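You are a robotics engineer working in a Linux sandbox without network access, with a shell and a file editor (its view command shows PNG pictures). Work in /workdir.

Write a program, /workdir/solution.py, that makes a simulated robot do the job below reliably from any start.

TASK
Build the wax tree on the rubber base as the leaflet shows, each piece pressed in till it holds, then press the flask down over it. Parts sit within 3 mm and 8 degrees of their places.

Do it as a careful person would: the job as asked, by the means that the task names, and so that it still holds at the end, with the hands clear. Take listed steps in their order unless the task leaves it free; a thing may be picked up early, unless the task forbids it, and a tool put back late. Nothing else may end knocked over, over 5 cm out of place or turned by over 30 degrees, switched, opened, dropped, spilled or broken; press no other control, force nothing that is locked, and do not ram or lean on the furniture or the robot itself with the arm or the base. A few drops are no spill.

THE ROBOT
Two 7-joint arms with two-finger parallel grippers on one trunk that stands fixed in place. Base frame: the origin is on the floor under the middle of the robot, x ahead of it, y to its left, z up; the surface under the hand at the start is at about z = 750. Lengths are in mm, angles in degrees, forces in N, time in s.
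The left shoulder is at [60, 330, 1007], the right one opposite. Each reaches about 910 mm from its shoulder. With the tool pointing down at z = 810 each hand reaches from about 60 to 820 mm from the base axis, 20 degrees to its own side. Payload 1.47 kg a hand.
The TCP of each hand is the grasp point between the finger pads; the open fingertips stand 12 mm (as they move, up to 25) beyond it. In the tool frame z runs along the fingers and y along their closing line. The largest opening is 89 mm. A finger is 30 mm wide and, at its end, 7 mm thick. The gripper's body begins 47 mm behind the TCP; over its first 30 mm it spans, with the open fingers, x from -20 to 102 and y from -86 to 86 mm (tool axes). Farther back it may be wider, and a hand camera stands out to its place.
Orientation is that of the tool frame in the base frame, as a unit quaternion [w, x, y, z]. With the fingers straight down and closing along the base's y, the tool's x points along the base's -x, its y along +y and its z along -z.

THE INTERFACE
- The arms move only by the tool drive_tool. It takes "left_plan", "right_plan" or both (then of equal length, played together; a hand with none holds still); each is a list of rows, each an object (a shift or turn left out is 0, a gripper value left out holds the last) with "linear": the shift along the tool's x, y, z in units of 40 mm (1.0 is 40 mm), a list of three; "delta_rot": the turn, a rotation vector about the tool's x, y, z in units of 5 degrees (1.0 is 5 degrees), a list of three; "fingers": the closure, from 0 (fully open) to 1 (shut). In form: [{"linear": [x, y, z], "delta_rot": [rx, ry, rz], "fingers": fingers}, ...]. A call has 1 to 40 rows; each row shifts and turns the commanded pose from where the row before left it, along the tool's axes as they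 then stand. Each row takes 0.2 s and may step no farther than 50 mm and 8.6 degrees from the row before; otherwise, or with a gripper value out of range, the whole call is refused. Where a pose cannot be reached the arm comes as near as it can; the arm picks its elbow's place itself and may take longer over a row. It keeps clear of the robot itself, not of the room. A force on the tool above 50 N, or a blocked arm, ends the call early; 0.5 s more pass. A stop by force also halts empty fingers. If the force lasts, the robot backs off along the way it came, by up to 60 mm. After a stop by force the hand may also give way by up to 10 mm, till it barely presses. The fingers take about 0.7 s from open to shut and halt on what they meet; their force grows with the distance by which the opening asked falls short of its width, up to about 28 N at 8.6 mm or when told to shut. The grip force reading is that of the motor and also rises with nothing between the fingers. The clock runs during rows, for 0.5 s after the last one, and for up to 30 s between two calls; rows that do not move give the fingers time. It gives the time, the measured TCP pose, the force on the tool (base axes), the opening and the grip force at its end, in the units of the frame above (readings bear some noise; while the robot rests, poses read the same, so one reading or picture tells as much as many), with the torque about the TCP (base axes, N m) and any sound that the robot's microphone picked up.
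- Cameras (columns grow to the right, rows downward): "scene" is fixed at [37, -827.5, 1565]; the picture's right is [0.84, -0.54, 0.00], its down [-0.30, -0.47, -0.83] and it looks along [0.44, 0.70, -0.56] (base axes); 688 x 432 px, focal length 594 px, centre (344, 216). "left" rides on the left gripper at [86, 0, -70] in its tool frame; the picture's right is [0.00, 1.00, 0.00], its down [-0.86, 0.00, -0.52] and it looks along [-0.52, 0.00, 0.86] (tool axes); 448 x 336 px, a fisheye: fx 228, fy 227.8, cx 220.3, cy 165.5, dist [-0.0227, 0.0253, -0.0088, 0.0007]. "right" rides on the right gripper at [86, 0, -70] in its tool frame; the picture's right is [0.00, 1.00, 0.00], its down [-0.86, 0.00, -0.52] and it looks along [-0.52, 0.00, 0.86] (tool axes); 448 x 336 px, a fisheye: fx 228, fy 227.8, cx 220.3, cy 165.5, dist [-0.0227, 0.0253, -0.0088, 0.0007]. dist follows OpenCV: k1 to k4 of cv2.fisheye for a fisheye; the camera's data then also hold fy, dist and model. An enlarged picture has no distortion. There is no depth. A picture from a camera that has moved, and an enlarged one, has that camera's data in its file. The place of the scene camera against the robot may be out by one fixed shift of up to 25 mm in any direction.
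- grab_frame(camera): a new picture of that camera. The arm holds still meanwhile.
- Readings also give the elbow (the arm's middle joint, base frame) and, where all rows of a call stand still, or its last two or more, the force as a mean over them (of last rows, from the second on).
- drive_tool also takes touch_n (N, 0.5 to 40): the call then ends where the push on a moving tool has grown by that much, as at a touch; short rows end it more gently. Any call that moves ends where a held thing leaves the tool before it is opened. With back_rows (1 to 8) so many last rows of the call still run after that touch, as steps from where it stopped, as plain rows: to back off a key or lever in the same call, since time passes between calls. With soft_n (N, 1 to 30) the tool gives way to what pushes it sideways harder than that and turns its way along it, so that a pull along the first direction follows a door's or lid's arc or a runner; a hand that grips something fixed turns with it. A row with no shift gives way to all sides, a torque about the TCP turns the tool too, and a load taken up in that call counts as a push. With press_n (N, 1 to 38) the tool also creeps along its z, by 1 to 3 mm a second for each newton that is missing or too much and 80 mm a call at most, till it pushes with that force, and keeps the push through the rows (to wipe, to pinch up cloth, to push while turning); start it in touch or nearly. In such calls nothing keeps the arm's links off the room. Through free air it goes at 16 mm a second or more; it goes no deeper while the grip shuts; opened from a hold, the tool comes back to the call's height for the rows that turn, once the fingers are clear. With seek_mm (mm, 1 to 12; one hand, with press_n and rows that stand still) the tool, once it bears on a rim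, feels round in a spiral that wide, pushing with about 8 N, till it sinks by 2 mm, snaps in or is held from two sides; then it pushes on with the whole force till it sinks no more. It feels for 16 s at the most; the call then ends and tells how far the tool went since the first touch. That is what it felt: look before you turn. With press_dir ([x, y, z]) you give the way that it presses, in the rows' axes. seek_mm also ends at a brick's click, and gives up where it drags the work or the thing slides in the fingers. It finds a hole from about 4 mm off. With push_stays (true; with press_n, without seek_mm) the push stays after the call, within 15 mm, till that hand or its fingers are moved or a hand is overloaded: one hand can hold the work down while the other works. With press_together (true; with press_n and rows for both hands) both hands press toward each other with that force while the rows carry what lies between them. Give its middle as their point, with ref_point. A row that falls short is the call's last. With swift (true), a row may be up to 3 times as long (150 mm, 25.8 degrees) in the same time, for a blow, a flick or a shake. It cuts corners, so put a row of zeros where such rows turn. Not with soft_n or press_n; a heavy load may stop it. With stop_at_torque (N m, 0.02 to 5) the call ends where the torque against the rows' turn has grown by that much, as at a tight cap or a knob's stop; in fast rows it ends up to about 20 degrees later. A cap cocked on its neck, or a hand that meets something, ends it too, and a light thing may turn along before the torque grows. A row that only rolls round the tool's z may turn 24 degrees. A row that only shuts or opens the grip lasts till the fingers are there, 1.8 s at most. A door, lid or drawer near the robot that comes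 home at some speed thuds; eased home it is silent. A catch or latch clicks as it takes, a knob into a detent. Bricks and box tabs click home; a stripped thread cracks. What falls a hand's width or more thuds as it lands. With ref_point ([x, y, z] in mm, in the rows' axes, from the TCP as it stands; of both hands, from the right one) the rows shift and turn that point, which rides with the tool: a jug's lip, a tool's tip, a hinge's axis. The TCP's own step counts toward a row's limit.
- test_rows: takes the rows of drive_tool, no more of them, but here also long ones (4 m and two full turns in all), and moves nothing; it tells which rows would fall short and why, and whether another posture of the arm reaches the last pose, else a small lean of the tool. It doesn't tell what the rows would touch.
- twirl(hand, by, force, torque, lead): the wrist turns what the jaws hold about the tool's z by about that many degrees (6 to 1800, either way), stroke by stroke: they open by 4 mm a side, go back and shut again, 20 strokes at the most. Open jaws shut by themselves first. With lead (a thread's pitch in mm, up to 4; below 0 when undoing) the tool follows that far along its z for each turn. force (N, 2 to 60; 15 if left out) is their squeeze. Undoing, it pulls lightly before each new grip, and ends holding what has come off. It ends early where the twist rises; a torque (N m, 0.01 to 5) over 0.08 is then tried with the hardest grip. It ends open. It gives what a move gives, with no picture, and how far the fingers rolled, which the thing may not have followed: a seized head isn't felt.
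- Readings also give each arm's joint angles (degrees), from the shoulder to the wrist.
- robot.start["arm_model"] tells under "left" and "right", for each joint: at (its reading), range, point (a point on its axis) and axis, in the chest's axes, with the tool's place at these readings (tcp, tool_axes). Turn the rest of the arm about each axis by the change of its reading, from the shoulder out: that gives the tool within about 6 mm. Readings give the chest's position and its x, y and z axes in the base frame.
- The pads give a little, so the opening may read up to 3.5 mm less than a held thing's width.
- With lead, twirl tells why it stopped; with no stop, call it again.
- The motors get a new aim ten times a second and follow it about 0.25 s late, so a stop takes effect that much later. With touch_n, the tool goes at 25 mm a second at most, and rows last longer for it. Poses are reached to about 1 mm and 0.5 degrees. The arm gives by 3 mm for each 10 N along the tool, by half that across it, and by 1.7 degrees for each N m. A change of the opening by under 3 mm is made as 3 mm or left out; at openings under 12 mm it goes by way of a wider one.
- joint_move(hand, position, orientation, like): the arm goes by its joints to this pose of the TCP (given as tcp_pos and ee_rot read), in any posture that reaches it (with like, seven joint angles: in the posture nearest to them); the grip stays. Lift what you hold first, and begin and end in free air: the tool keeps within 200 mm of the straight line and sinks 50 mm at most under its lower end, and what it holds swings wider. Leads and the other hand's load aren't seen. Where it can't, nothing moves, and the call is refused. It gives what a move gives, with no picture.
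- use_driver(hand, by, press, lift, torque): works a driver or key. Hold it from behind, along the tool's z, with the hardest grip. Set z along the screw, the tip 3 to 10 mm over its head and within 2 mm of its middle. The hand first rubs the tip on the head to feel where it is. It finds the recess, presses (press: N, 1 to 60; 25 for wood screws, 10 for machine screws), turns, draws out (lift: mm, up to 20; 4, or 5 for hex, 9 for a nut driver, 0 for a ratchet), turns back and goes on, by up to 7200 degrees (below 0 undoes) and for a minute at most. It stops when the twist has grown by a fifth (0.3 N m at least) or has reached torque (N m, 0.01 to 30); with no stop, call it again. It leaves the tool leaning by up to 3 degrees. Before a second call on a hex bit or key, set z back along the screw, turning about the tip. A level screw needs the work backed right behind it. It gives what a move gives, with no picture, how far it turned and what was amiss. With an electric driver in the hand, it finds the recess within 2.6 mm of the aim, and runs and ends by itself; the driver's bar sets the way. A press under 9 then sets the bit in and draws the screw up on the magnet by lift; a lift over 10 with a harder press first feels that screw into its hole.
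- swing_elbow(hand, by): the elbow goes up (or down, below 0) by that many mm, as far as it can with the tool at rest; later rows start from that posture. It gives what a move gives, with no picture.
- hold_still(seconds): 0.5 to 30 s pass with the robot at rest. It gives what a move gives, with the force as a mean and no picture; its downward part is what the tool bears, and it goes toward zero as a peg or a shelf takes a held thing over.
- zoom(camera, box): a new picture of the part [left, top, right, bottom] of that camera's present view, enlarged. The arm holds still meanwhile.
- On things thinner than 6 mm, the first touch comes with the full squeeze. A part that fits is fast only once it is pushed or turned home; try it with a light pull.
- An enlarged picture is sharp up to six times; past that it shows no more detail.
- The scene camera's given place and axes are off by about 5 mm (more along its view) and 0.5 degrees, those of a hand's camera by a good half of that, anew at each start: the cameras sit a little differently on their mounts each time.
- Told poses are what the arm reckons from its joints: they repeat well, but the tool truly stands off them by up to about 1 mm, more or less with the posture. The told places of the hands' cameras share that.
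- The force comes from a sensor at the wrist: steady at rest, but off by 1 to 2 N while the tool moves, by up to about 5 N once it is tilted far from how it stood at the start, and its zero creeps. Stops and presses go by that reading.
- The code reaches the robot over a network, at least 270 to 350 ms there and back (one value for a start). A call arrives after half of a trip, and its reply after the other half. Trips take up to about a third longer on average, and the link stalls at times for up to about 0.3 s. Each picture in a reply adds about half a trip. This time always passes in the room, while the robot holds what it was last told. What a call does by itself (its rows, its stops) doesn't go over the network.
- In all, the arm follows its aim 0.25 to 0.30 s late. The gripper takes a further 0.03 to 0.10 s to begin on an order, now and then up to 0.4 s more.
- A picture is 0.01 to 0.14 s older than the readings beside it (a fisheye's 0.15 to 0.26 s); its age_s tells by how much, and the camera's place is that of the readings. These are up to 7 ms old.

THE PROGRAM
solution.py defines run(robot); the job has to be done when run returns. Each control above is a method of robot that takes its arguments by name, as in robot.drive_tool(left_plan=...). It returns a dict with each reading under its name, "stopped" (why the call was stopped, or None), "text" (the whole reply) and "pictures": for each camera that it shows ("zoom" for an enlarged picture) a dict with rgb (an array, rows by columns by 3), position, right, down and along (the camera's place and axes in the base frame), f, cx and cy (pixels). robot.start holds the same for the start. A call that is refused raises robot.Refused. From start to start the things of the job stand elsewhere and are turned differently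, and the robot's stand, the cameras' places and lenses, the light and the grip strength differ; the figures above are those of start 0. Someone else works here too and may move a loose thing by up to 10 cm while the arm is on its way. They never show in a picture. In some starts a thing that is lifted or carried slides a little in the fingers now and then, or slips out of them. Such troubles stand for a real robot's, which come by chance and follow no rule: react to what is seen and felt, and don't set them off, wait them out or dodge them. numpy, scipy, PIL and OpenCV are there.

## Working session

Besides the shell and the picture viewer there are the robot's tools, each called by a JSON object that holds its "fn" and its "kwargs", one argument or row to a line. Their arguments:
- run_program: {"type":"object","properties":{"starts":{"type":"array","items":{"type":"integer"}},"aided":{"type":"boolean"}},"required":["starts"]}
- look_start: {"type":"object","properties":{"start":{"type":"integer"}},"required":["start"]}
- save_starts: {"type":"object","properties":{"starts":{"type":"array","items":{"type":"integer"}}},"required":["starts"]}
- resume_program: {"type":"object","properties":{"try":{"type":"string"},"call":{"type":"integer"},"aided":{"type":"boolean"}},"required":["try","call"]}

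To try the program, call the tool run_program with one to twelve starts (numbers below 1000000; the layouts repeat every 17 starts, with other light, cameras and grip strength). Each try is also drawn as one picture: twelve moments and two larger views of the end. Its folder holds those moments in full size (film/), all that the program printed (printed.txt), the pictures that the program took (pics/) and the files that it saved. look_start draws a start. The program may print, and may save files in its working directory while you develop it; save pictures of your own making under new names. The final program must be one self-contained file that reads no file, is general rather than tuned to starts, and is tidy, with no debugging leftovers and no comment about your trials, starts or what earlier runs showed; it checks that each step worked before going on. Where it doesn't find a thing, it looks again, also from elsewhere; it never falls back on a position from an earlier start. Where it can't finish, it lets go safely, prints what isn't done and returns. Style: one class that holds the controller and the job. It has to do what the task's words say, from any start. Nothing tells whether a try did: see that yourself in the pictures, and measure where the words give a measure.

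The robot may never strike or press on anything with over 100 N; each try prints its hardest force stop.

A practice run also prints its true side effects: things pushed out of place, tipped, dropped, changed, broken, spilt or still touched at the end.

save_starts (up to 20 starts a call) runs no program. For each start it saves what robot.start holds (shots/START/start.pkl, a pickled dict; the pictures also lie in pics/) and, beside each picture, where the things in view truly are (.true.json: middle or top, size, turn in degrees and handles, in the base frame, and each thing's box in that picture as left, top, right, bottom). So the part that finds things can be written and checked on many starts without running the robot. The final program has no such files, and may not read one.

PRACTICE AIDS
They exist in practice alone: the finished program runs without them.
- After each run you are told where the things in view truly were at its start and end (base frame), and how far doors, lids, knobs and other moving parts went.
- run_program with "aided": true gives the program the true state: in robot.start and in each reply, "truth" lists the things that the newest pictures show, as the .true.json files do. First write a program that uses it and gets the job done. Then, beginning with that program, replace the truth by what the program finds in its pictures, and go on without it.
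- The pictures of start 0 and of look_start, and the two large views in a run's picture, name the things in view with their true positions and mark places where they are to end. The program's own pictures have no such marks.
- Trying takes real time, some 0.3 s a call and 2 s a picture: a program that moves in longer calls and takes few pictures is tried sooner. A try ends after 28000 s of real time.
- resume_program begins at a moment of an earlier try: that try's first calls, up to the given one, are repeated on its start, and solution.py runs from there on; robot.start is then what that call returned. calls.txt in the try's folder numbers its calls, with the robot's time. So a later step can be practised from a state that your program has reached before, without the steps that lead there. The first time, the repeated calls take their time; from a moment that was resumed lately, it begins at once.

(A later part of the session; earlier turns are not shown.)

```bash
cd /workdir && cat src/e4_handle.py src/e5_job.py
```

```text
    # ------------------------------------------------------------ watching the work

    def held_body(self, hand, doubt, slide=(0, 0, 0)):
        """The hand's load, as a body that may have slid or swung between the pads by so much."""
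        load = hand.load
        centre = hand.pose @ shift(load.spot + slide)
        play = np.array([1, 0.1, 1, 2, 3, 0.3] if load.by_faces else [1, 0.3, 1, 3, 3, 3])
        return body([(sunk(load.shape, load.sunk), shift(-load.spot) @ load.sure_grip)], centre, doubt * play, centre[:3, :3])

    def holds(self, hand):
        return hand.load is not None and hand.opening > hand.load.width / 2

    def note_grip(self, hand, held, views):
        """Notes the load's fitted pose, after a wider search if two views fit it badly; tells whether the load was found.

        One view tells distance poorly, so later fits start from what two views or a clear slide have shown.
        A ring that is held by its faces shows too little of itself to the hand's own camera alone.
        """
        load = hand.load
        if not self.holds(hand) or load.by_faces and len(views) == 1:
            return self.holds(hand)
        if held.match < 0.5 and len(views) > 1:
            guesses = [self.held_body(hand, 4, (x, 0, z)) for x in (-7, 0, 7) for z in (-16, -8, 0, 8)]
            for guess in guesses:
                fit([guess, body(self.tree.parts, self.tree.pose, 0)], views, narrowing(8))
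            best = max(guesses, key=lambda guess: guess.support)
            held = best if best.support > max(held.support, 0) + 0.15 * held.count else held
        if held.support <= 0:
            return False
        load.grip = inverse(hand.pose) @ held.pose @ held.parts[0][1]
        if len(views) > 1 or np.abs(difference(load.sure_grip, load.grip) / [2, 2, 2, 3, 3, 3]).max() > 1:
            load.sure_grip = load.grip
        return True

    def examine(self, hand):
        """Finds how the load sits between the fingers, as far as that shows; tells whether it is still there."""
        load = hand.load
        if self.holds(hand) and not load.by_faces:
            view = self.look(hand, apply(hand.pose @ load.grip, load.shape.middle), 3 * load.shape.middle[2] + 10)
            held = self.held_body(hand, 1)
            fit([held], [view], narrowing(4))
            self.note_grip(hand, held, [view])
        return self.holds(hand)

    def fit_tree(self, views, doubt, others=()):
        """Fits the tree, which may have slid by so much, along with other bodies; tells whether it is there."""
        tree = self.tree
        before = tree.pose
        tree.pose, tree.doubt = upright(before, [*before[:2, 3], TABLE]), np.array([doubt, doubt, 0.3, 0.1, 0.1, doubt])
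        seated = [thing for thing in self.things if thing.seat]
        for thing in seated:
            thing.doubt = np.array([doubt, doubt, 0.5, 3, 3, 8])
        fit([tree, *seated, *others], views, narrowing(3 * doubt))
        for thing in seated:
            thing.pose = upright(thing.pose, apply(tree.pose @ self.seat(thing.seat), LOOSE * Z))
        return tree.match > TREE_MATCH

    def sight_up(self, hand, size, doubt):
        """Fits the load and the tree in this hand's picture and the watching hand's; tells whether both are there."""
        spot, watcher = (hand.pose @ hand.load.grip)[:3, 3], self.other(hand)
        views = [self.look(hand, spot, size)]
        if watcher.station == 'watching':
            views.append(self.look(watcher, spot, size))
            views[1].doubt = 3
            fit([body(self.tree.parts, self.tree.pose, 0)], views[1:], narrowing(8))
        held = self.held_body(hand, 1.5)
        there = self.fit_tree(views, doubt, [held])
        views[-1].doubt = 0
        return there and self.note_grip(hand, held, views)

    def tree_stays(self, hand):
        """Whether the tree is still in its place, as far as the loaded hand's camera can tell."""
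        view = self.look(hand, apply(self.tree.pose, 50 * Z), 200)
        showing = outlines(view, [(shape, self.tree.pose @ pose) for shape, pose in self.tree.parts])
        return sum(len(points) for points, _ in showing) < 150 or self.fit_tree([view], 4, [self.held_body(hand, 0)])

    def search_tree(self, hands):
        """Looks from above for the tree, which may have been moved and turned; tells whether it was found."""
        before = self.tree.pose
        for hand, offset in itertools.product(hands, SURVEY_OFFSETS):
            spot = before[:3, 3] + np.multiply(offset, [1, 1, 0])
            self.park(self.other(hand))
            if not self.overlook(hand, spot):
                continue
            view = self.look(hand, spot, 420)
            screen_off(view, self.leaflet_screens())
            found = upright(before, find_base(view).pose[:3, 3])
            guesses = [body(self.tree.parts, found @ turn(Z, yaw), (3, 3, 0.3, 0.1, 0.1, 6)) for yaw in range(-180, 180, 12)]
            for guess in guesses:
                fit([guess], [view], (5, 3, 2))
            best = max(guesses, key=lambda guess: guess.match - 3e-4 * abs(difference(before, guess.pose)[5]))
            if best.match > 0.5:
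                for thing in self.things:
                    thing.pose = best.pose @ inverse(before) @ thing.pose if thing.seat else thing.pose
                self.tree.pose = best.pose
                return self.fit_tree([self.look(hand, apply(best.pose, 50 * Z), 200)], 2)
        return False

    def sight_thing(self, hand, thing, doubt):
        """Fits a thing afresh in a close picture; tells whether it still is about where it was."""
        before, view = thing.pose, self.look(hand, middle(thing), 3 * thing.shape.middle[2] + 20 + 40 * bool(thing.seat))
        if thing.seat:
            return self.fit_tree([view], doubt) and thing.match > 0.4
        thing.doubt = doubt * np.array([1, 1, 2, 3, 3, 3])
        fit([thing], [view], narrowing(4 * doubt))
        self.settle(thing, view)
        return thing.match > 0.5 and np.abs(difference(before, thing.pose)).max() < 15

    # ------------------------------------------------------------ handling

    def pick(self, thing, plan):
        """Shuts the fingers on a thing as planned; tells whether they hold it."""
        hand, grasp = plan.hand, plan.grasp
        self.park(self.other(hand))
        if not self.cruise(hand, grasp.tool @ shift(-45 * Z), plan.taking):
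            return False
        self.set_opening(hand, grasp.opening)
        if not self.come_down(hand, grasp.tool @ shift(-45 * Z)):
            return False
        for back, doubt in ((15, 2), (2 * grasp.rests, 0.7)):
            if not self.sight_thing(hand, thing, doubt):
                return False
            grasp = min(plan.choose(thing), key=lambda other: np.abs(difference(grasp.tool, other.tool)).sum())
            self.glide(hand, grasp.tool @ shift(-back * Z), step=4, touch_n=TOUCH)
            if apply(inverse(grasp.tool), hand.pose[:3, 3])[2] < -back - 2:
                self.glide(hand, hand.pose @ shift(-30 * Z), step=8)
                return False
        if grasp.rests:
            self.lower(hand, 5, step=0.5)
        spot = apply(inverse(hand.pose), grasp.spot) * [1, 0, 1]
        grip = shift(spot - apply(inverse(grasp.tool), grasp.spot)) @ inverse(grasp.tool) @ thing.pose
        self.set_opening(hand, 0)
        hand.load = Record(kind=thing.kind, shape=thing.shape, width=grasp.width, by_faces=thing.kind in RINGS and grasp.width < 15,
                           spot=spot, grip=grip, first_grip=grip, sure_grip=grip, source=thing.pose, sunk=0)
        self.things = [other for other in self.things if other is not thing]
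        return self.holds(hand)

    def lift(self, hand):
        """Lifts the load clear and sees how it sits; tells whether it came along."""
        hand.load.sunk = 0
        return self.holds(hand) and self.glide(hand, shift(25 * Z) @ hand.pose, step=5) and self.examine(hand)

    def twist(self, hand, goal):
        """Turns a load that stands in its seat to the goal's yaw; tells whether there was room for that."""
        now = hand.pose @ hand.load.grip
        axis, yaw = shift(now[:3, 3]), wrapped(heading(goal[:3, 0]) - heading(now[:3, 0]))
        tools = np.array([axis @ turn(Z, part) @ inverse(axis) @ hand.pose for part in np.linspace(0, yaw, int(abs(yaw) / 6.5) + 2)[1:]])
        joints, reached = solve_arm(hand.arm, tools, [hand.joints] * len(tools))
        return (reached.all() and ease(hand.arm, joints, self.wall).min() > 0
                and self.room(tools, hand.opening, self.obstacles()).min() > 0 and self.glide(hand, *tools))

    def insert(self, hand, number, goal, joints):
        """Brings the load into a seat, as far as the goal or as it goes without force; tells whether it is in."""
        load, place = hand.load, inverse(self.tree.pose) @ goal
        depth = self.seat(number)[2, 3] + DEPTHS[load.kind] - place[2, 3]

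        def over(height):
            return shift((depth + height) * Z) @ self.tree.pose @ place @ inverse(load.grip)

        def fits():
            return (np.linalg.norm(difference(hand.pose, over(0))[3:]) < 12
                    and self.room(over(-6)[None], release_opening(load.width), self.obstacles())[0] > -3)

        size, heights = (170, [155, 100, 45, 6]) if load.kind == 'flask' else (80, [20, 6])
        heights += [HOVER] * 4
        if not (self.cruise(hand, over(heights[0]), joints) and self.tree_stays(hand)
                and self.come_down(hand, over(heights[0]), touch_n=2 * SEATING)):
            return False
        if load.kind != 'flask':
            self.watch(hand, over(HOVER))
        for above, below in zip(heights, heights[1:]):
            if not (self.sight_up(hand, size + 2 * min(above, 35), 2 if above > 6 else 1) and fits()):
                return False
            miss = difference(hand.pose @ load.grip, over(above) @ load.grip)
            if not self.glide(hand, over(above), over(below), step=5, touch_n=TOUCH):
                return False
            if above == HOVER and np.abs(miss[:2]).max() < 0.5 and abs(miss[2]) < 1.5:
                break
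        self.lower(hand, HOVER + depth, force=SEATING)
        load.sunk = (over(0) - hand.pose)[2, 3] * ('tier' not in load.kind)
        return self.snapped or self.sight_up(hand, size + 10, 1.7) and self.sits(hand, number)

    def sits(self, hand, number):
        """Whether the load's lower end is well down in the seat of that number."""
        offset = (inverse(self.tree.pose @ self.seat(number)) @ hand.pose @ hand.load.grip)[:3, 3]
        return np.hypot(*offset[:2]) < 3 and -3 < offset[2] < DEPTHS[hand.load.kind] - 3

    def push(self, hand, force, tools):
        """Pushes straight down with that force while the tool goes through the poses; tells whether the push ran its course."""
        rows = rows_through(tools, 1) + [{}] * 8
        return not self.drive(hand, rows, press_n=force, press_dir=(-hand.pose[2, :3]).tolist())['stopped']

    def press(self, hand, number):
        """Pushes a part till it snaps into the seat of that number, unless it gives way; tells whether it is home."""
        kind, place, first = BUILD_ORDER[number], self.seat(number), hand.pose
        foot = self.tree.pose @ place @ turn(Z, heading(place[:3, 3] + 1e-3 * X))
        bend = turn(Y, BEND * np.hypot(*place[:2, 3]) / CUP_CIRCLE)
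        rocks = [turn(axis, side * ROCKING) for axis, side in ((Y, 1), (X, 1), (Y, -1), (X, -1)) if hand.load]
        tools = [first] + [foot @ bend @ lean @ inverse(foot) @ first for lean in (np.eye(4), *rocks, np.eye(4))]
        for index, share in enumerate([1] * (len(tools) - 2) + [HARDER]):
            if (self.snapped or hand.pose[2, 3] < first[2, 3] - DEPTHS[kind] - 3
                    or not self.push(hand, share * PRESSES[kind], tools[index:index + 2])):
                break
        return self.snapped

    def press_flask(self, hand):
        """Presses the flask home with a fingertip on each side of its rim; tells whether it is home."""
        above = apply(self.tree.pose @ self.seat(-1), (FLASK_LENGTH + DEPTHS['flask'] + fingertip(STRADDLE)) * Z)
        tool = upright(hand.pose, above) @ turn(X, 180)
        self.glide(hand, shift(20 * Z) @ tool)
        self.set_opening(hand, STRADDLE)
        home = self.glide(hand, tool, step=8) and self.lower(hand, DEPTHS['flask'] + 4) and self.press(hand, -1)
        any(self.glide(hand, shift(20 * Z) @ tool, step=8) for _ in range(2))
        return home

    def release(self, hand):
        """Opens the fingers a little and draws them back."""
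        self.set_opening(hand, release_opening(hand.load.width))
        hand.load = None
        self.glide(hand, hand.pose @ shift(-30 * Z), step=8)

    def drag(self, ring, plan):
        """Sweeps the shut fingers along the table, through or against a ring; tells whether they went the whole way."""
        hand = plan.hand
        self.park(self.other(hand))
        if not self.cruise(hand, plan.tool, plan.taking):
            return False
        self.set_opening(hand, 0)
        if not self.come_down(hand, shift(25 * Z) @ plan.tool):
            return False
        self.lower(hand, 25 + plan.sinking, step=1)
        dragged = self.glide(hand, shift(plan.way) @ hand.pose, step=5, touch_n=2 * SEATING)
        self.glide(hand, shift(30 * Z) @ hand.pose, step=5)
        ring.pose = shift((hand.pose - plan.tool)[:3, 3] * [1, 1, 0] * (not stands(ring))) @ ring.pose
        return dragged

    def set_down(self, hand, goal, joints):
        """Puts the load on the table; tells whether it got there."""
        load = hand.load

        def over(height):
            tool = goal @ inverse(load.grip)
            return shift((TABLE + height - self.extremes(hand, tool)[:, 2].min()) * Z) @ tool

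        if not self.travel(hand, over(25), joints):
            return False
        if self.examine(hand) and np.linalg.norm(difference(hand.pose, over(25))[3:]) < 20:
            self.glide(hand, over(25), over(8), step=5, touch_n=TOUCH)
        self.lower(hand, 35)
        self.things.append(thing_at(load.kind, hand.pose @ load.grip, 1))
        self.release(hand)
        return True

    def recover(self, hand):
        """Frees the hand after a move that failed; what it still holds is put on the table."""
        load = hand.load
        if self.holds(hand):
            self.park(self.other(hand))
            goals = self.free_places(thing_at(load.kind, load.source, 1))
            for grip in (load.grip, load.first_grip):
                way = self.placing(hand, load.kind, inverse(grip)[None], load.width, goals, self.obstacles())
                if way and self.set_down(hand, way.goal @ inverse(grip) @ load.grip, way.putting):
                    return
            if self.set_down(hand, load.source @ inverse(load.first_grip) @ load.grip, None):
                return
            any(self.lower(hand, 75, step=2) for _ in range(6))
        if load:
            self.things.append(thing_at(load.kind, laid(load.kind, hand.pose[:3, 3], 0, 90), 1))
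            self.release(hand)

    # ------------------------------------------------------------ the job

    def locate(self, kind):
        """A loose thing of that kind, freshly seen from close by; None if it isn't where the map has it."""
        thing = min((thing for thing in self.things if thing.kind == kind),
                    key=lambda thing: (not thing.seat, self.snags_at(middle(thing)), np.linalg.norm(middle(thing)[:2] - WORK_SPOT)))
        if thing.seat:
            return thing
        spot, known = middle(thing), self.things
        for hand in self.hands[::1 if spot[1] > -80 else -1]:
            self.park(self.other(hand))
            if self.overlook(hand, spot, aside=130 * (kind == 'flask')):
                for size in (420,) if kind == 'flask' else (190, 420):
                    self.refresh(self.look(hand, spot, size), flask=kind == 'flask')
                    seen = [other for other in self.things if other.kind == kind and not any(other is old for old in known)]
                    if seen:
                        return min(seen, key=lambda other: np.linalg.norm(middle(other) - spot))
                break
        self.things = [other for other in self.things if other is not thing]
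        self.snags.append(spot)
        return None

    def carry(self, hand, plan):
        """Lifts the load and brings it to a goal of the plan; tells whether it got there."""
        places = inverse(self.tree.pose) @ np.array([plan.goal, *plan.goals])
        for _ in range(4):
            if not self.lift(hand):
                return False
            if self.tree.match <= TREE_MATCH and plan.aim != 'table' and not self.search_tree([self.other(hand), hand]):
                return False
            self.park(self.other(hand))
            load, goals = hand.load, self.tree.pose @ places
            way = self.placing(hand, load.kind, inverse(load.sure_grip)[None], load.width, goals, self.obstacles())
            if not way and np.abs(difference(load.first_grip, load.grip)).max() > 5:
                return False
            goal, joints = (way.goal, way.putting) if way else (goals[0], plan.putting)
            if plan.aim == 'table':
                return self.set_down(hand, goal, joints)
            if self.insert(hand, plan.seat, goal, joints):
                return True
        self.lift(hand)
        return False

    def move(self, thing, plan):
        """Carries out one move of a thing; tells whether that went as planned."""
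        hand, number = plan.hand, len(self.tree.parts)
        if plan.aim == 'drag':
            return self.drag(thing, plan)
        if not (self.pick(thing, plan) and (thing.seat == number and self.twist(hand, plan.goal) or self.carry(hand, plan))):
            return False
        if plan.aim == 'table':
            return True
        snapped = plan.aim == 'home' and thing.kind != 'flask' and self.press(hand, number)
        pose = upright(hand.pose @ hand.load.grip, apply(self.tree.pose @ self.seat(plan.seat), LOOSE * Z))
        self.release(hand)
        snapped = self.press_flask(hand) if thing.kind == 'flask' else snapped
        part = thing_at(thing.kind, pose, 1)
        part.seat, part.parts = plan.seat, [(sunk(part.shape, DEPTHS[part.kind] * ('tier' not in part.kind)), np.eye(4))]
        self.things.append(part)
        there = self.sight_thing(hand, part, 1)
        if snapped or not there:
            self.things.pop()
        if snapped:
            yaw = heading(part.pose[:3, 0]) - heading(self.tree.pose[:3, 0])
            self.tree.parts.append((part.parts[0][0], upright(turn(Z, wrapped(yaw, part.shape.period)), self.seat(number)[:3, 3])))
        return snapped or there and plan.aim == 'seat'

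    def start_tree(self, base):
        self.things = [thing for thing in self.things if thing is not base]
        self.tree = body([(SHAPES['base'], np.eye(4))], shift([*base.pose[:2, 3], TABLE]), 1)
        self.tree.pose, self.tree.match = self.tree.pose @ turn(Z, self.best_heading()), base.match

    def add_part(self):
        """Puts the next part in its place; tells whether it is home."""
        left, kind, self.snapped = len(self.wanted()), self.wanted()[0], False
        for _ in range(ATTEMPTS):
            if not any(thing.kind == kind for thing in self.things):
                self.survey()
                continue
            thing = self.locate(kind)
            if thing and kind == 'base':
                self.start_tree(thing)
            elif thing:
                plan = self.route(thing)
                if not (plan and self.move(thing, plan)):
                    self.snags.append(middle(thing))
                    if plan:
                        self.recover(plan.hand)
            if len(self.wanted()) < left:
                self.things = [thing for thing in self.things if thing.kind in self.wanted()]
                return True
        return False

    def build(self):
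        """Does the job as far as it can be done, and leaves the hands empty and clear."""
        while self.wanted() and self.add_part():
            pass
        for hand in self.hands:
            self.park(hand)
        if self.wanted():
            print('Not done; still to be put in:', ', '.join(self.wanted()))
        else:
            print('The tree is built and the flask is pressed down over it.')


def run(robot):
    WaxTreeBuilder(robot).build()
```

```bash
cd /workdir && cat src/e1_control.py src/e2_map.py
```

```text
# ---------------------------------------------------------------- the controller and the job

BUILD_ORDER = ['base', 'stem', 'red tier', *['band'] * 5, 'yellow tier', *['signet'] * 5, 'dome', 'flask']
CUPS = [apply(turn(Z, yaw), CUP_CIRCLE * X) + (CUP_HEIGHT - PEG_DEPTH) * Z for yaw in (0, 72, -72, 144, -144)]
# For each part the earlier one that bears it, and its place on that.
SEATS = [None, (0, 7.5 * Z), (0, 37.5 * Z), *((2, cup) for cup in CUPS), (2, 46.4 * Z), *((8, cup) for cup in CUPS),
         (8, (46.2 - PEG_DEPTH) * Z), (0, 8 * Z)]
# How far each kind of part goes into its seat.
DEPTHS = {'stem': 16.5, 'red tier': 10, 'yellow tier': 10, 'flask': 13, **dict.fromkeys(RINGS, PEG_DEPTH)}
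# How far above its seat a part stands before it is pressed in.
LOOSE = 1.2
# How far above a seat's mouth a part is lined up with it.
HOVER = 2.5
# The opening at which both fingertips stand on the flask's rim.
STRADDLE = 76.0
CRUISE_HEIGHT = TABLE + 215
LOOK_HEIGHT = TABLE + 320
SURVEY_HEIGHT = TABLE + 330
PARKING = {'left': (330, 370), 'right': (240, -560)}
# Camera places (x, y) and elevations from which the whole table shows.
SURVEY = {'right': [(620, -180, 87), (450, -180, 105)],
          'left': [(620, 90, 87), (450, 90, 105), (450, 360, 105), (620, 360, 87)]}
SURVEY_OFFSETS = [(0, 0, 0), (45, -70, -30), (-40, 70, -30)]
# Where on the table both hands work with ease.
WORK_SPOT = (500, 100)
DOWNWARD = np.array([turn(Z, yaw) @ turn(X, 180) for yaw in range(0, 360, 45)])
ATTEMPTS = 14
TOUCH = 3.0
SEATING = 5.0
# The force that takes each kind of part home, and by how much the last push is harder.
PRESSES = {'red tier': 24, 'yellow tier': 24, 'flask': 24, **dict.fromkeys(['stem', *RINGS], 15)}
HARDER = 1.35
# A part snaps only when it is straight in its seat: the degrees by which it is leaned outward with a cup that bends
# under the push, and by which it is rocked about its foot if it doesn't go home.
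BEND = 2.0
ROCKING = 3.5
TREE_MATCH = 0.4
LEAST_EASE = 2.0
LEAST_ROOM = 0.4
LEAST_SCORE = {'black': 0.3, 'red': 0.25, 'yellow': 0.22, 'green': 0.25, 'blue': 0.1, 'pink': 0.25, 'grey': 0.35}


class WaxTreeBuilder:
    """Drives both arms, keeps track of what lies on the table, and does the job."""

    def __init__(self, robot):
        self.robot = robot
        self.hands = [Record(name=name, side=side, arm=read_arm(robot.start, name), lens=robot.start['pictures'][name], mount=np.eye(4),
                             balance=np.ones(3), calibrated=False, load=None, station=None)
                      for name, side in (('left', 1), ('right', -1))]
        self.wall = 480.0
        self.front = 620.0
        self.leaflet = None
        self.wood = np.zeros(MAP.shape[:2])
        self.things = []
        self.tree = None
        self.snags = []
        self.snapped = False
        self.random = np.random.default_rng(0)
        self.read(robot.start)

    # ------------------------------------------------------------ moving

    def other(self, hand):
        return self.hands[hand is self.hands[0]]

    def read(self, reply):
        for hand in self.hands:
            if f'{hand.name}_tcp_pos' in reply:
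                rotation = Rotation.from_quat(np.roll(reply[f'{hand.name}_ee_rot'], -1)).as_matrix()
                hand.pose = frame(rotation, reply[f'{hand.name}_tcp_pos'])
                hand.joints = np.array(reply[f'{hand.name}_joint angles'])
                hand.opening = reply[f'{hand.name}_opening']
                hand.force = np.array(reply[f'{hand.name}_contact_force'])
        self.snapped |= 'snap' in str(reply.get('heard'))
        return reply

    def drive(self, hand, rows, **options):
        return self.read(self.robot.drive_tool(**{f'{hand.name}_plan': rows}, **options))

    def glide(self, hand, *targets, step=35.0, **options):
        """Moves the tool along straight lines; tells whether it went all the way."""
        rows = rows_through([hand.pose, *targets], step) + [{'linear': [0, 0, 0]}]
        return not any(self.drive(hand, rows[first:first + 40], **options)['stopped'] for first in range(0, len(rows), 40))

    def set_opening(self, hand, opening):
        self.drive(hand, [{'fingers': float(np.clip(1 - opening / FULL_OPENING, 0, 1))}])

    def extremes(self, hand, pose):
        """The outermost points of the hand and its load at a tool pose."""
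        points = hand_corners(pose[None], hand.opening)[0]
        return np.vstack([points, apply(pose @ hand.load.grip, hand.load.shape.points)]) if hand.load else points

    def gate(self, hand, pose):
        """A pose in free air over the given one, drawn in from the leaflet, the wall and the end of the reach."""
        outward = (pose[:3, 3] - 250 * pose[:3, 2] - hand.arm.points[0]) * [1, 1, 0]
        spot = pose[:3, 3] - unit(outward) * max(np.linalg.norm(outward) - 560, 0)
        spot[2] += max(CRUISE_HEIGHT - self.extremes(hand, pose)[:, 2].min(), 0)
        return frame(pose[:3, :3], np.minimum(spot, [self.front, self.wall - 140, np.inf]))

    def swing(self, hand, target, joints, splits=3):
        """Goes by the joints to a pose in free air; by halves where the way would dip, stray or is refused."""
        like = solve_arm(hand.arm, target[None], [joints])[0][0]
        path = np.linspace(hand.joints, like, 11)
        tools = arm_chain(hand.arm, path)[2]
        points = np.vstack([self.extremes(hand, tool) for tool in tools])
        if not splits or (points[:, 2].min() > CRUISE_HEIGHT - 30 and np.all(points[:, :2] < [self.front + 110, self.wall - 20])):
            quaternion = np.roll(Rotation.from_matrix(target[:3, :3]).as_quat(), 1)
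            try:
                return not self.read(self.robot.joint_move(hand=hand.name, position=target[:3, 3].tolist(),
                                                           orientation=quaternion.tolist(), like=like.tolist()))['stopped']
            except self.robot.Refused:
                if not splits:
                    return False
        return self.swing(hand, self.gate(hand, tools[5]), path[5], splits - 1) and self.swing(hand, target, like, splits - 1)

    def cruise(self, hand, target, joints=None):
        """Goes up and across to the gate of a pose, in the posture that leads down to those joint angles."""
        if joints is None:
            joints = postures(hand.arm, target[None], self.wall)[0][0]
        leave, hand.station = self.gate(hand, hand.pose), None
        risen = np.abs(difference(hand.pose, leave)).max() < 5 or self.glide(hand, between(hand.pose, leave), leave)
        return risen and self.swing(hand, self.gate(hand, target), joints)

    def come_down(self, hand, target, **options):
        return self.glide(hand, between(target, hand.pose), target, **options)

    def travel(self, hand, target, joints=None):
        return self.cruise(hand, target, joints) and self.come_down(hand, target)

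    def lower(self, hand, distance, step=0.7, force=TOUCH):
        """Lowers the hand gently by that far at the most; tells whether it touched something."""
        count = int(np.clip(np.ceil(distance / step), 1, 38))
        rows = [{'linear': (-hand.pose[2, :3] * distance / count / 40).tolist()}] * count
        return bool(self.drive(hand, rows, touch_n=force)['stopped'])

    def park(self, hand):
        """Takes a hand out of the way, after one that watches it."""
        if self.other(hand).station == 'watching':
            self.park(self.other(hand))
        place = shift((*PARKING[hand.name], CRUISE_HEIGHT + 60)) @ turn(X, 180)
        if hand.station != 'parked' and any(self.travel(hand, place) for _ in range(2)):
            hand.station = 'parked'

    # ------------------------------------------------------------ looking

    def look(self, hand, spot, size):
        """An enlarged picture, so many mm wide, round a spot."""
        lens = hand.lens
        local = apply(inverse(hand.pose @ CAMERA), spot)
        outward = np.radians(angle_between(local, Z)) * local[:2] / (np.linalg.norm(local[:2]) + 1e-9)
        half = np.clip(lens['f'] * np.arctan(size / 2 / np.linalg.norm(local)), 28, 160)
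        middle = np.clip([lens['cx'], lens['cy']] + lens['f'] * outward, half, lens['rgb'].shape[1::-1] - half)
        box = np.int32(np.r_[middle - half, middle + half]).tolist()
        picture = self.robot.zoom(camera=hand.name, box=box)['pictures']['zoom']
        axes = Rotation.from_matrix(np.c_[picture['right'], picture['down'], picture['along']]).as_matrix()
        told = frame(axes, picture['position'])
        view = make_view(picture, told @ hand.mount, hand.balance)
        view.tool = hand.pose = told @ inverse(CAMERA)
        screen_off(view, hand_screens(view.tool, hand.opening, 6) + hand_screens(self.other(hand).pose, self.other(hand).opening))
        if hand.load and hand.load.by_faces:
            view.screens += [(view.tool @ turn(Z, yaw), (-40, hand.opening / 2 - 0.7, 0), (40, hand.opening / 2 + 1, 40)) for yaw in (0, 180)]
        return view

    def calibrate(self, hand):
        """Balances the camera's colours on the table, and finds its place on the hand from the fingertips."""
        view = self.look(hand, apply(hand.pose @ CAMERA, 300 * Z), 600)
        spots = at_height(view, pixel_grid(view), TABLE)
        red, blue = np.median(view.hue[(np.abs(spots[..., 0] - 580) < 90) & view.free], axis=0)
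        hand.balance = hand.balance / 3 / np.array([red, 1 - red - blue, blue])
        self.set_opening(hand, 20)
        view = self.look(hand, apply(hand.pose, 12 * Z), 70)
        view.screens, view.doubt, told = [], 3.0, view.pose
        fit([body([(finger_shape(hand.opening), np.eye(4))], view.tool, 0)], [view], (4, 3, 2, 1.2, 0.7, 0.5))
        hand.mount = hand.mount @ inverse(told) @ view.pose
        hand.calibrated = True

    def leaflet_screens(self):
        return [] if self.leaflet is None else [(self.leaflet @ turn(Y, LEAFLET_LEAN), *LEAFLET_BOX)]

    def fixed_screens(self):
        """The leaflet and the tree: what shows there is no loose part."""
        standing = [(shape, self.tree.pose @ pose) for shape, pose in self.tree.parts[1:]] if self.tree else []
        standing += [(thing.shape, thing.pose) for thing in self.things if thing.seat]
        return self.leaflet_screens() + [(pose, shape.points.min(axis=0) - 4, shape.points.max(axis=0) + 4) for shape, pose in standing]

    def sightings(self, view, flask):
        """The loose things that a view shows."""
        screen_off(view, self.fixed_screens())
        wanted = self.wanted()
        colours = {SHAPES[kind].colour for kind in wanted if kind in RESTING}
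        seen = [recognise(view, colour, patch) for colour in sorted(colours) for patch in patches(view, colour)]
        seen += [find_flask(view)] if flask else []
        seen += [find_base(view)] if 'base' in wanted else []
        return [thing for thing in seen if thing.kind in wanted and thing.score > LEAST_SCORE[thing.shape.colour]]

    def wanted(self):
        """The kinds of the parts that are still loose."""
        return BUILD_ORDER[len(self.tree.parts) if self.tree else 0:]

    def sweep(self, offset):
        """Pictures of the whole table."""
        views = []
        for hand in self.hands[::-1]:
            self.park(self.other(hand))
            for x, y, elevation in SURVEY[hand.name]:
                eye = np.minimum(np.add((x, y, SURVEY_HEIGHT), offset), [np.inf, self.wall - 120, np.inf])
                self.travel(hand, gaze_pose(eye, 0, elevation))
                if not hand.calibrated:
                    self.calibrate(hand)
                self.set_opening(hand, FULL_OPENING)
                views.append(self.look(hand, apply(hand.pose @ CAMERA, 300 * Z), 600))
        return views

    def survey(self):
        """Makes the map anew, and looks again from elsewhere while a part is missing from it."""
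        views, seen, seated = [], [], [thing for thing in self.things if thing.seat]
        for offset in SURVEY_OFFSETS:
            latest = self.sweep(offset)
            views += latest
            self.leaflet = find_leaflet(views)
            if self.leaflet is not None:
                self.front = apply(self.leaflet, [(0, -LEAFLET_WIDTH / 2, 0), (0, LEAFLET_WIDTH / 2, 0)])[:, 0].min() - 50
            seen += [thing for view in latest for thing in self.sightings(view, flask=True)]
            self.wall = find_wall(views)
            wood, shown = np.sum([wood_in(view) for view in views], axis=0)
            self.wood = wood / np.maximum(shown, 1)
            self.things = list(seated)
            for thing in sorted(seen, key=lambda thing: -thing.score):
                alike = [other for other in self.things if other.shape.colour == thing.shape.colour]
                if (sum(other.kind == thing.kind for other in alike) < self.wanted().count(thing.kind)
                        and all(np.linalg.norm((middle(other) - middle(thing))[:2]) > 22 for other in alike)):
                    self.things.append(thing)
            if len(self.things) == len(self.wanted()):
                return

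    def refresh(self, view, flask):
        """Renews the part of the map that a view shows."""
        def shown(thing, margin):
            pixels = project(view, apply(thing.pose, thing.shape.skin[::10]))[0]
            return in_picture(view, pixels, margin).all() and sample(np.float32(view.free), pixels).mean() > 0.7

        def outdated(thing):
            if thing.kind == 'flask' or thing.seat:
                return flask and not thing.seat
            return shown(thing, 25) or any(other.shape.colour == thing.shape.colour
                                           and np.linalg.norm(middle(other) - middle(thing)) < 20 for other in seen)

        seen = [thing for thing in self.sightings(view, flask) if shown(thing, 0)]
        self.things = seen + [thing for thing in self.things if not outdated(thing)]
        wood, cells = wood_in(view)
        self.wood[cells] = wood[cells]
        for thing in seen:
            self.settle(thing, view)

    def on_board(self, thing):
        cell = np.clip(np.round((middle(thing) - MAP[0, 0])[:2] / MAP_CELL), 0, np.array(MAP.shape[:2]) - 1)
        return board_cells(self.wood)[tuple(np.int32(cell))]

    def settle(self, thing, view):
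        """Slides a thing along the line of sight, if that is steep, till it rests on the table or a board, where it nearly does."""
        rests = TABLE + (5 if thing.kind == 'band' and thing.pose[2, 2] > 0.7 else BOARD_HEIGHT) * self.on_board(thing)
        if 'tier' in thing.kind:
            rests = TABLE + BOARD_HEIGHT * (lowest(thing) > TABLE + BOARD_HEIGHT / 2)
            if abs(rests - lowest(thing)) > 5 or 5 < angle_between(thing.pose[:3, 2], Z) < 45:
                return
        ray = middle(thing) - view.pose[:3, 3]
        ray = ray if angle_between(ray, -Z) < 65 else Z
        thing.pose = shift(ray * (rests - lowest(thing)) / ray[2]) @ thing.pose

    def best_lookout(self, hand, tools, merit):
        """Of these poses for looking, the best that is in reach and clear of everything, with its joint angles."""
        other = self.other(hand)
        joints, comfort = postures(hand.arm, tools, self.wall)
        (own, radii), (others, _) = arm_balls(hand.arm, joints), arm_balls(other.arm, other.joints[None])
        apart = (np.linalg.norm(own[:, :, None] - others, axis=3) - radii[:, None] - radii).min(axis=(1, 2))
        merit = merit + np.minimum(comfort, 15) + 0.1 * np.minimum(apart, 70) - 0.02 * np.abs(joints - hand.joints).max(axis=1)
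        merit[(comfort < 0) | (apart < 20) | (self.room(tools, FULL_OPENING, self.obstacles(), 30) < 25)] = -np.inf
        return (tools[merit.argmax()], joints[merit.argmax()]) if np.isfinite(merit.max()) else None

    def go_and_look(self, hand, tools, merit):
        lookout = self.best_lookout(hand, tools, merit)
        if not (lookout and self.travel(hand, *lookout)):
            return False
        if not hand.load and hand.opening < FULL_OPENING - 5:
            self.set_opening(hand, FULL_OPENING)
        return True

    def overlook(self, hand, spot, aside=0):
        """Takes the hand's camera to a place over a spot, at least so far aside; tells whether it could."""
        eyes = [(np.array([*spot[:2], LOOK_HEIGHT]) - apply(turn(Z, azimuth), away * X), azimuth)
                for away in (0, 60, 130, 200) if away >= aside for azimuth in range(0, 360, 30)]
        tools = np.array([gaze_pose(eye, azimuth, 90 - angle_between(spot - eye, -Z)) for eye, azimuth in eyes])
        merit = self.random.uniform(0, 8 * self.snags_at(spot), len(eyes)) - 0.05 * np.linalg.norm([eye - spot for eye, _ in eyes], axis=1)
        return self.go_and_look(hand, tools, merit)

    def watch(self, hand, tool):
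        """Takes the other hand's camera to where it will see the lower end of this hand's load, with the tool there."""
        spot, things = apply(tool @ hand.load.grip, 4 * Z), cKDTree(self.obstacles())
        own_sight, tools, merit = unit(spot - (tool @ CAMERA)[:3, 3]), [], []
        for azimuth, elevation in itertools.product(range(0, 360, 15), (22, 32, 42)):
            way = (turn(Z, azimuth) @ turn(Y, elevation))[:3, 0]
            ray = spot - np.arange(4, 200, 3)[:, None] * way
            gap = min(things.query(ray)[0].min(), clearance(tool[None], hand.opening, ray)[0], 6)
            across = np.linalg.norm(np.cross(way, own_sight))
            if gap < 2.5 or across < 0.5:
                continue
            for distance, (aside, steeper) in itertools.product((240, 310, 390), ((0, 0), (0, 15), (-28, 8), (28, 8))):
                tools.append(gaze_pose(spot - distance * way, azimuth + aside + 180, 180 - elevation - steeper))
                merit.append(2 * gap + 10 * across + 15 * abs(way @ tool[:3, 1]) - 0.04 * distance - 0.2 * elevation - 0.1 * abs(aside))
        if tools and self.go_and_look(self.other(hand), np.array(tools), np.array(merit)):
            self.other(hand).station = 'watching'

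    def obstacles(self, without=None):
        """Points all over what stands on the table."""
        clouds = [apply(thing.pose, thing.shape.skin) for thing in self.things if thing is not without]
        boards = board_cells(self.wood)
        rims = boards & ~(cv2.erode(np.uint8(boards), np.ones((3, 3))) > 0)
        clouds += [MAP[boards]] + [MAP[rims] - depth * Z for depth in (4, 8, 12)]
        if self.tree:
            clouds += [apply(self.tree.pose @ pose, shape.skin) for shape, pose in self.tree.parts]
        return np.vstack(clouds)

    def room(self, tools, opening, points, most=6.0):
        """For each tool pose the least distance from the hand to the points, the table, the leaflet and the wall."""
        corners = hand_corners(tools, opening, first=3)
        least = np.minimum(corners[..., 2] - TABLE - 3, self.wall - 15 - corners[..., 1]).min(axis=1)
        if self.leaflet is not None:
            face = apply(inverse(self.leaflet @ turn(Y, LEAFLET_LEAN)), hand_corners(tools, opening))
            least = np.minimum(least, np.max([-10 - face[..., 0], np.abs(face[..., 1]) - LEAFLET_WIDTH / 2 - 60], axis=0).min(axis=1))
        near = np.linalg.norm(points - tools[:, :3, 3].mean(axis=0), axis=1) < 330 + np.ptp(tools[:, :3, 3], axis=0).max()
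        free = least > 0
        least[free] = np.minimum(least[free], clearance(tools[free], opening, points[near], most))
        return least
```

```bash
cd /workdir && cat src/e3_plan.py src/d_grasp.py
```

```text
    # ------------------------------------------------------------ planning

    def plan(self, thing, goals, choose=grasps):
        """The best hand and grasp to take a thing from where it lies to one of the goal poses; None if there is none."""
        ways = choose(thing)
        if not (ways and len(goals)):
            return None
        tools = np.array([way.tool for way in ways])
        others, own = self.obstacles(without=thing), apply(thing.pose, thing.shape.skin)
        room = self.swept_room([tools @ shift(-back * Z) for back in (0, 15, 35)], ways[0].opening, np.vstack([others, own]))
        usable = np.flatnonzero((room > LEAST_ROOM) & (clearance(tools, ways[0].width + 2, own) > 0))
        options = []
        for hand in self.hands if len(usable) else []:
            taking, comfort = self.working_postures(hand, tools[usable])
            merit = np.array([ways[index].merit for index in usable]) + room_merit(room[usable])
            merit += self.random.uniform(0, min(1.5 * self.snags_at(middle(thing)), 4), len(merit))
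            option = self.placing(hand, thing.kind, inverse(thing.pose) @ tools[usable], ways[0].width, goals, others, merit, comfort)
            if option:
                options.append(Record(**vars(option), grasp=ways[usable[option.index]], choose=choose,
                                      taking=taking[option.index], room=room[usable[option.index]]))
        return max(options, key=lambda option: option.merit + 1.5 * option.hand.side, default=None)

    def snags_at(self, spot):
        """How often something has failed at a spot; the more often, the more the next plan is left to chance."""
        return sum(np.linalg.norm(spot - other) < 25 for other in self.snags)

    def placing(self, hand, kind, holds, width, goals, points, merit=(0,), comfort=(90,)):
        """The best of the ways to bring a part, with the tool at one of these holds on it, to one of the goals."""
        hold, goal = (index.ravel() for index in np.indices((len(holds), len(goals))))
        places = goals[goal] @ holds[hold]
        fitting = (places[:, 2, 2] < 0.05) & (places[:, 2, 0] > -0.55) & (np.take(comfort, hold) >= LEAST_EASE)
        hold, goal, places = hold[fitting], goal[fitting], places[fitting]
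        if not len(places):
            return None
        room = self.swept_room([places, shift(12 * Z) @ places, places @ shift(-15 * Z)], release_opening(width), points)
        merit = np.take(merit, hold) + room_merit(room)
        ranked = np.flatnonzero(room > LEAST_ROOM)
        ranked = ranked[np.argsort(-merit[ranked], kind='stable')]
        for batch in (ranked[first:first + 120] for first in range(0, len(ranked), 120)):
            joints, easy = self.working_postures(hand, places[batch], 170 if kind == 'flask' else 70)
            easy = np.minimum(easy, np.take(comfort, hold[batch]))
            total = np.where(easy >= LEAST_EASE, merit[batch] + 0.3 * np.minimum(easy, 15), -np.inf)
            if np.isfinite(total.max()):
                best = batch[total.argmax()]
                return Record(hand=hand, index=hold[best], goal=goals[goal[best]], putting=joints[total.argmax()],
                              merit=total.max(), there=room[best], comfort=easy[total.argmax()])
        return None

    def swept_room(self, stages, opening, points):
        """The least room that each tool pose has over the stages of its way."""
        least = np.full(len(stages[0]), np.inf)
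        for tools in stages:
            free = least > 0
            if free.any():
                least[free] = np.minimum(least[free], self.room(tools[free], opening, points))
        return least

    def working_postures(self, hand, tools, rise=70):
        """Postures for these poses, and their ease there and a little higher up."""
        joints, comfort = postures(hand.arm, tools, self.wall)
        higher, reached = solve_arm(hand.arm, shift(rise * Z) @ tools, joints, 12)
        return joints, np.minimum(comfort, np.where(reached, ease(hand.arm, higher, self.wall), -1000))

    def ease_of_taking(self, tools, opening, points):
        """For each tool pose how easily one of the hands gets there."""
        comfort = np.max([self.working_postures(hand, tools)[1] for hand in self.hands], axis=0)
        return np.minimum(comfort, 10 * self.room(tools, opening, points))

    def ease_from_above(self, spot, yaws):
        """For each yaw how easily a hand comes down on a spot with its fingers closing along that yaw."""
        pitches = np.array([0, 15, 30] * 2)
        tools = np.array([shift(spot) @ turn(Z, yaw + side) @ turn(Y, pitch) @ turn(Y, 180)
                          for yaw in yaws for side, pitch in zip([90] * 3 + [-90] * 3, pitches)])
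        comfort = np.max([self.working_postures(hand, tools)[1] + 2 * hand.side for hand in self.hands], axis=0)
        comfort = np.minimum(comfort, self.room(tools, 20, np.zeros((1, 3)), 30))
        return (np.minimum(comfort, 15).reshape(len(yaws), -1) - 0.1 * pitches).max(axis=1)

    def best_heading(self):
        """The heading of the tree that is nearest to the leaflet's and has all its cups within easy reach."""
        yaws = np.arange(-90, 90, 10)
        comfort = np.min([self.ease_from_above(apply(self.tree.pose, cup + 135 * Z), yaws) for cup in CUPS], axis=0)
        return yaws[np.argmax(comfort - 0.03 * np.abs(yaws))]

    def seat(self, number):
        """The pose, on the base, of the part of that number."""
        bearer, place = SEATS[number]
        return self.tree.parts[bearer][1] @ shift(place)

    def seats(self, number, period):
        """The poses of a part in the seat of that number, turned by each multiple of the period."""
        return np.array([self.tree.pose @ self.seat(number) @ turn(Z, yaw) for yaw in range(0, 360, period)])

    def rests(self, kind, number, least_room):
        """The poses in which a part may be left loosely in a seat, to be taken again from above with that much room."""
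        goals = shift((8 if kind == 'stem' else 2.2) * Z) @ self.seats(number, 15)
        if kind not in RINGS:
            return goals
        ways = top_grasps(thing_at(kind, shift(LOOSE * Z), 0), *FACES[kind], (90,), (0,), (0, -4, 4, -8, 8))
        tools, points = (self.seats(number, 15)[:, None] @ np.array([way.tool for way in ways])).reshape(-1, 4, 4), self.obstacles()
        taking, leaving = (self.room(tools, opening, points).reshape(len(goals), -1)
                           for opening in (ways[0].opening, release_opening(ways[0].width)))
        home = np.where(goals[:, :3, 0] @ goals[0, :3, 0] > 0, 0, len(goals) // 2)
        comfort = self.ease_from_above(goals[0, :3, 3] + 45 * Z, [heading(goal[:3, 0]) for goal in goals])
        return goals[(comfort >= min(comfort.max() - 2, 8)) & np.any((taking > least_room) & (leaving[home] > min(least_room, 1)), axis=1)]

    def routes(self, thing):
        """The moves that bring a thing on, the best first: their aim, seat, grasps and goal poses."""
        kind, number = thing.kind, len(self.tree.parts)
        if stands(thing):
            homes = self.seats(number, max(thing.shape.period, 15))
            if thing.seat == number:
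                yield 'home', number, grasps, homes[[np.argmax(homes[:, :3, 0] @ thing.pose[:3, 0])]]
            yield 'home', number, grasps, homes
        if thing.seat:
            return
        spares = [later for later in range(len(SEATS) - 1, number, -1) if SEATS[later][0] == SEATS[number][0] and kind in RINGS]
        seats = [number] * (kind != 'flask') + [later for later in spares if BUILD_ORDER[later] in RINGS]
        for least_room, seat in itertools.product((1.6, LEAST_ROOM) if kind in RINGS else (0,), seats):
            for choose in [grasps] + [rough_grasps] * bool(stands(thing)):
                yield 'seat', seat, choose, self.rests(kind, seat, least_room)
        if not (kind in RINGS and stands(thing)):
            for choose in (grasps, rough_grasps, end_grasps):
                yield 'table', None, choose, self.free_places(thing)

    def route(self, thing):
        """The plan for a thing's next move; None if it has none."""
        if thing.kind in RINGS and stands(thing) and self.snags_at(middle(thing)) % 2 and not (thing.seat or self.on_board(thing)):
            return self.plan_topple(thing)
        for aim, seat, choose, goals in self.routes(thing):
            plan = self.plan(thing, goals, choose)
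            if plan:
                return Record(**vars(plan), aim=aim, seat=seat, goals=goals)
        return self.plan_drag(thing) if thing.kind in RINGS and not stands(thing) else None

    def plan_sweep(self, tools, way, sinking, points):
        """The best hand and pose to take the shut fingers along a way, after sinking by so much; None if there is none."""
        room = self.swept_room([shift(part * way + rise * Z) @ tools for part in np.linspace(0, 1, 5) for rise in (0, 30)], 0, points)
        options = []
        for hand in self.hands:
            joints, comfort = self.working_postures(hand, tools)
            comfort = np.minimum(comfort, self.working_postures(hand, shift(way) @ tools)[1])
            options += [Record(aim='drag', hand=hand, tool=tools[index], way=way, sinking=sinking, taking=joints[index],
                               merit=room_merit(room[index]) + 0.3 * min(comfort[index], 15))
                        for index in np.flatnonzero((room > -1) & (comfort >= LEAST_EASE))]
        return max(options, key=lambda option: option.merit, default=None)

    def plan_topple(self, ring):
        """A sweep that lays flat a ring that stands on its edge; None if there is none."""
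        plans = [self.plan_sweep(shift(-way / 2) @ pushers(ring), way, 0, self.obstacles(without=ring))
                 for way in (side * 40 * unit(ring.pose[:3, 0] * [1, 1, 0]) for side in (1, -1))]
        return max(filter(None, plans), key=lambda plan: plan.merit, default=None)

    def plan_drag(self, ring):
        """A sweep that drags a lying ring to where there is more room; None if there is none."""
        points = self.obstacles(without=ring)
        ways = np.array([apply(turn(Z, yaw), length * X) for yaw in range(0, 360, 15) for length in (40, 70, 100, 140, 180)])
        paths = apply(ring.pose, RING_CENTRE * Z) + ways[:, None] * np.linspace(0, 1, 25)[:, None]
        gaps = self.gaps(paths, points)
        clear = (gaps.min(axis=1) > min(gaps[0, 0] - 1, 20)) & (paths[:, -1, 0] > min(self.near_edge(), paths[0, 0, 0]))
        ways, ends = ways[clear], paths[clear, -1]
        merit = [np.mean(self.ease_of_taking(shift(end + 20 * Z) @ DOWNWARD, 28, points) > LEAST_EASE)
                 - np.linalg.norm(end[:2] - WORK_SPOT) / 500 - np.linalg.norm(way) / 1000 for way, end in zip(ways, ends)]
        return next(filter(None, (self.plan_sweep(hooks(ring), way, 10, points) for way in ways[np.argsort(merit)[::-1]])), None)

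    def near_edge(self):
        """The least x at which the table is sure to bear a thing."""
        return max(MAP[board_cells(self.wood)][:, 0].min(initial=520) + 30, 380)

    def gaps(self, spots, points):
        """How far spots on the table are from the points and from the leaflet's foot."""
        if self.leaflet is not None:
            points = np.vstack([points, apply(self.leaflet, np.linspace(-Y, Y, 200) * LEAFLET_WIDTH / 2)])
        return cKDTree(points[:, :2]).query(spots[..., :2])[0]

    def free_places(self, thing):
        """Poses of a thing as it lies, or of the flask on end, on clear spots of the table where it is easy to take."""
        points = self.obstacles(without=thing)
        spots = np.array([(x, y, TABLE) for x in np.arange(self.near_edge(), min(660, self.front), 20) for y in range(-200, 330, 20)])
        merit = np.minimum(self.gaps(spots, points), 85) - 0.05 * np.linalg.norm(spots[:, :2] - WORK_SPOT, axis=1)
        merit[np.linalg.norm((spots - middle(thing))[:, :2], axis=1) < 30] -= 25
        poses = FLASK_ENDS if thing.kind == 'flask' else [shift([*-middle(thing)[:2], -lowest(thing)]) @ thing.pose]
        goals = []
        for _ in range(3):
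            spot = spots[merit.argmax()]
            merit[np.linalg.norm(spots - spot, axis=1) < 70] = -np.inf
            goals += [shift(spot) @ turn(Z, yaw) @ pose for yaw in range(0, 360, 30) for pose in poses]
        goals = np.array(goals)
        if thing.kind == 'flask' or stands(thing):
            return goals
        grasp = max(grasps(thing), key=lambda grasp: grasp.merit - 5 * grasp.tool[2, 0])
        comfort = self.ease_of_taking(goals @ inverse(thing.pose) @ grasp.tool, grasp.opening, points)
        return goals[comfort >= min(comfort.max(), 10)]
# ---------------------------------------------------------------- grasps

RINGS = ('band', 'signet', 'dome')
# The thickness by which a standing ring is held, and the heights on it that the fingertips may have.
FACES = {'band': (5.4, (21, 24, 27)), 'signet': (9.9, (25, 28)), 'dome': (12.0, (24, 27))}
# A lying ring may lean to one side, and slips under a fingertip that is farther than this from the table.
LOW_SIDES = {'signet': 0.7, 'dome': 1.4}


def lowest(thing):
    return apply(thing.pose, thing.shape.points)[:, 2].min()


def stands(thing):
    return abs(thing.pose[2, 2]) > 0.7


def on_edge(ring):
    return abs(ring.pose[2, 0]) < 0.5


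def release_opening(width):
    return max(width + 4, LEAST_OPENING)


def room_merit(room):
    return 3 * np.sqrt(np.clip(room, 0, 4))


def grasp_record(tool, spot, width, merit, spare=7.0, rests=False):
    """A grasp: the fingers come with so much to spare, and rest on what the thing lies on or not."""
    return Record(tool=tool, spot=spot, width=width, opening=max(width + spare, LEAST_OPENING), merit=merit, rests=rests)


def low_grasps(thing, height, width, rolls, pitches, offsets, spare=7.0):
    """Grasps of a lying thing at a height on its axis, with the fingertips beside it on the table.

    At no roll the camera is over the thing's upper end; a pitch above zero takes the camera down.
    """
    found, spot = [], apply(thing.pose, height * Z)
    rise = spot[2] - lowest(thing)
    for roll, pitch, across in itertools.product(rolls, pitches, offsets):
        forward = apply(turn(Z, roll), unit(thing.pose[:3, 2] * [1, 1, 0]))
        sine, cosine = np.sin(np.radians(pitch)), np.cos(np.radians(pitch))
        gap = FINGER_HALF_WIDTH * abs(sine) - across * sine
        if gap < min(rise - 0.8, LOW_SIDES.get(thing.kind, rise)):
            tool = grip_pose(spot, np.cross(forward, Z), -cosine * Z - sine * forward, width, (rise - gap) / cosine, across)
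            merit = min(rise - gap, 3) - 0.015 * across ** 2 - 0.04 * abs(wrapped(roll, 180)) - 0.03 * abs(pitch)
            found.append(grasp_record(tool, spot, width, merit, spare, rests=True))
    return found


def top_grasps(thing, width, heights, yaws, pitches, offsets=(0,), spare=5.0):
    """Grasps of a standing thing from above, with the fingertips at one of these heights on it."""
    found = []
    for yaw, height, pitch, across in itertools.product(yaws, heights, pitches, offsets):
        axes = thing.pose @ shift((height + 6) * Z) @ turn(Z, yaw) @ turn(Y, pitch)
        tool = grip_pose(axes[:3, 3], axes[:3, 1], -axes[:3, 2], width, 6, across)
        merit = 5 - 0.1 * abs(pitch) - 0.2 * (height - heights[0]) - 0.03 * across ** 2
        found.append(grasp_record(tool, axes[:3, 3], width, merit, spare))
    return found


def flask_grasps(thing, slants):
    """Grasps of the flask's wall at either end, one finger inside and one outside; a slant is a pitch, a depth and an offset."""
    found = []
    for end, yaw in itertools.product(thing.pose @ FLASK_ENDS, range(0, 360, 15)):
        place = end @ turn(Z, yaw) @ shift((FLASK_RADIUS - 1.8, 0, 10))
        for side, sign, (pitch, depth, across) in itertools.product((1, -1), (1, -1), slants):
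            tool = grip_pose(place[:3, 3], side * place[:3, 0], (place @ turn(X, sign * pitch))[:3, 2], 4, depth, -side * sign * across)
            found.append(grasp_record(tool, place[:3, 3], 4, 4 - 0.1 * pitch + 2 * max(place[2, 0], abs(place[2, 2])), spare=16))
    return found


def grasps(thing):
    """The ways to take a thing so that it can be set upright."""
    if thing.kind == 'flask':
        return flask_grasps(thing, [(0, 12, 0), (15, 12, 0)])
    if thing.kind in RINGS:
        if stands(thing):
            return top_grasps(thing, *FACES[thing.kind], (90, -90), (0, -15, 15, 30), (0, -4, 4, -8, 8))
        rolls = (0, -45, 45) if thing.kind == 'band' else (0, -12, 12, -24, 24)
        return low_grasps(thing, RING_CENTRE, 2 * RING_RADIUS, rolls, (0, 3, 6, 12), (0, -4, 4, -7, 7, 10))
    if stands(thing):
        return top_grasps(thing, 12.7, (19, 22) if thing.kind == 'stem' else (22, 27), range(0, 360, 12), (0, 15, 30), spare=10)
    if thing.kind == 'stem':
        return low_grasps(thing, 25, 12.6, (0,), (24, 28, 32, 35), (5, 7, 9, 11))
    return low_grasps(thing, 30, 12.6, (0,), (10, 20, 30), (0, 5, 9))


def rough_grasps(thing):
    """More ways to take a thing, good enough to move it to a better place."""
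    if thing.kind == 'flask':
        return flask_grasps(thing, [(30, 4, 4.6), (45, 5.7, 10.3)])
    if stands(thing):
        return top_grasps(thing, 20, (20,), (0, 180), (0, 15, 30, 45), (0, -6, 6)) if thing.kind in RINGS else []
    pitches, offsets = (0, 15, 28, -12, -24, -36), (0, -6, 6, -9, 9, -11)
    if thing.kind in RINGS:
        return low_grasps(thing, RING_CENTRE, 2 * RING_RADIUS, range(0, 360, 45 if thing.kind == 'band' else 15), pitches, offsets)
    return low_grasps(thing, 23 if thing.kind == 'stem' else 30, 12.6, (0, 180, -15, 15, 165, 195), pitches, offsets, spare=12)


def end_grasps(thing):
    """Grasps of the lying stem from end to end, to get it out of a tight place."""
    if stands(thing) or thing.kind != 'stem':
        return []
    return low_grasps(thing, 20, 40, (90, -90), (0, 15, 28, -15, -30), (0, -6, 6, -10, 10))


def hooks(thing):
    """Tool poses that have a corner of the shut fingers in the bore of a lying ring."""
    corner = np.array([-FINGER_HALF_WIDTH, 0, fingertip(0)])
    centre = apply(thing.pose, RING_CENTRE * Z)
    return np.array([shift(centre) @ turn(Z, yaw) @ turn(Y, 225) @ shift(-corner) for yaw in range(0, 360, 10)])


def pushers(thing):
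    """Tool poses that have the shut fingers' tips, flat side on, at the top of a ring that stands on its edge."""
    place = shift([*apply(thing.pose, RING_CENTRE * Z)[:2], TABLE + 16]) @ turn(Z, heading(thing.pose[:3, 0]))
    return np.array([place @ turn(Z, yaw) @ turn(Y, 180 + pitch) @ shift(-fingertip(0) * Z) for yaw in (90, -90) for pitch in (0, 25, -25)])
```

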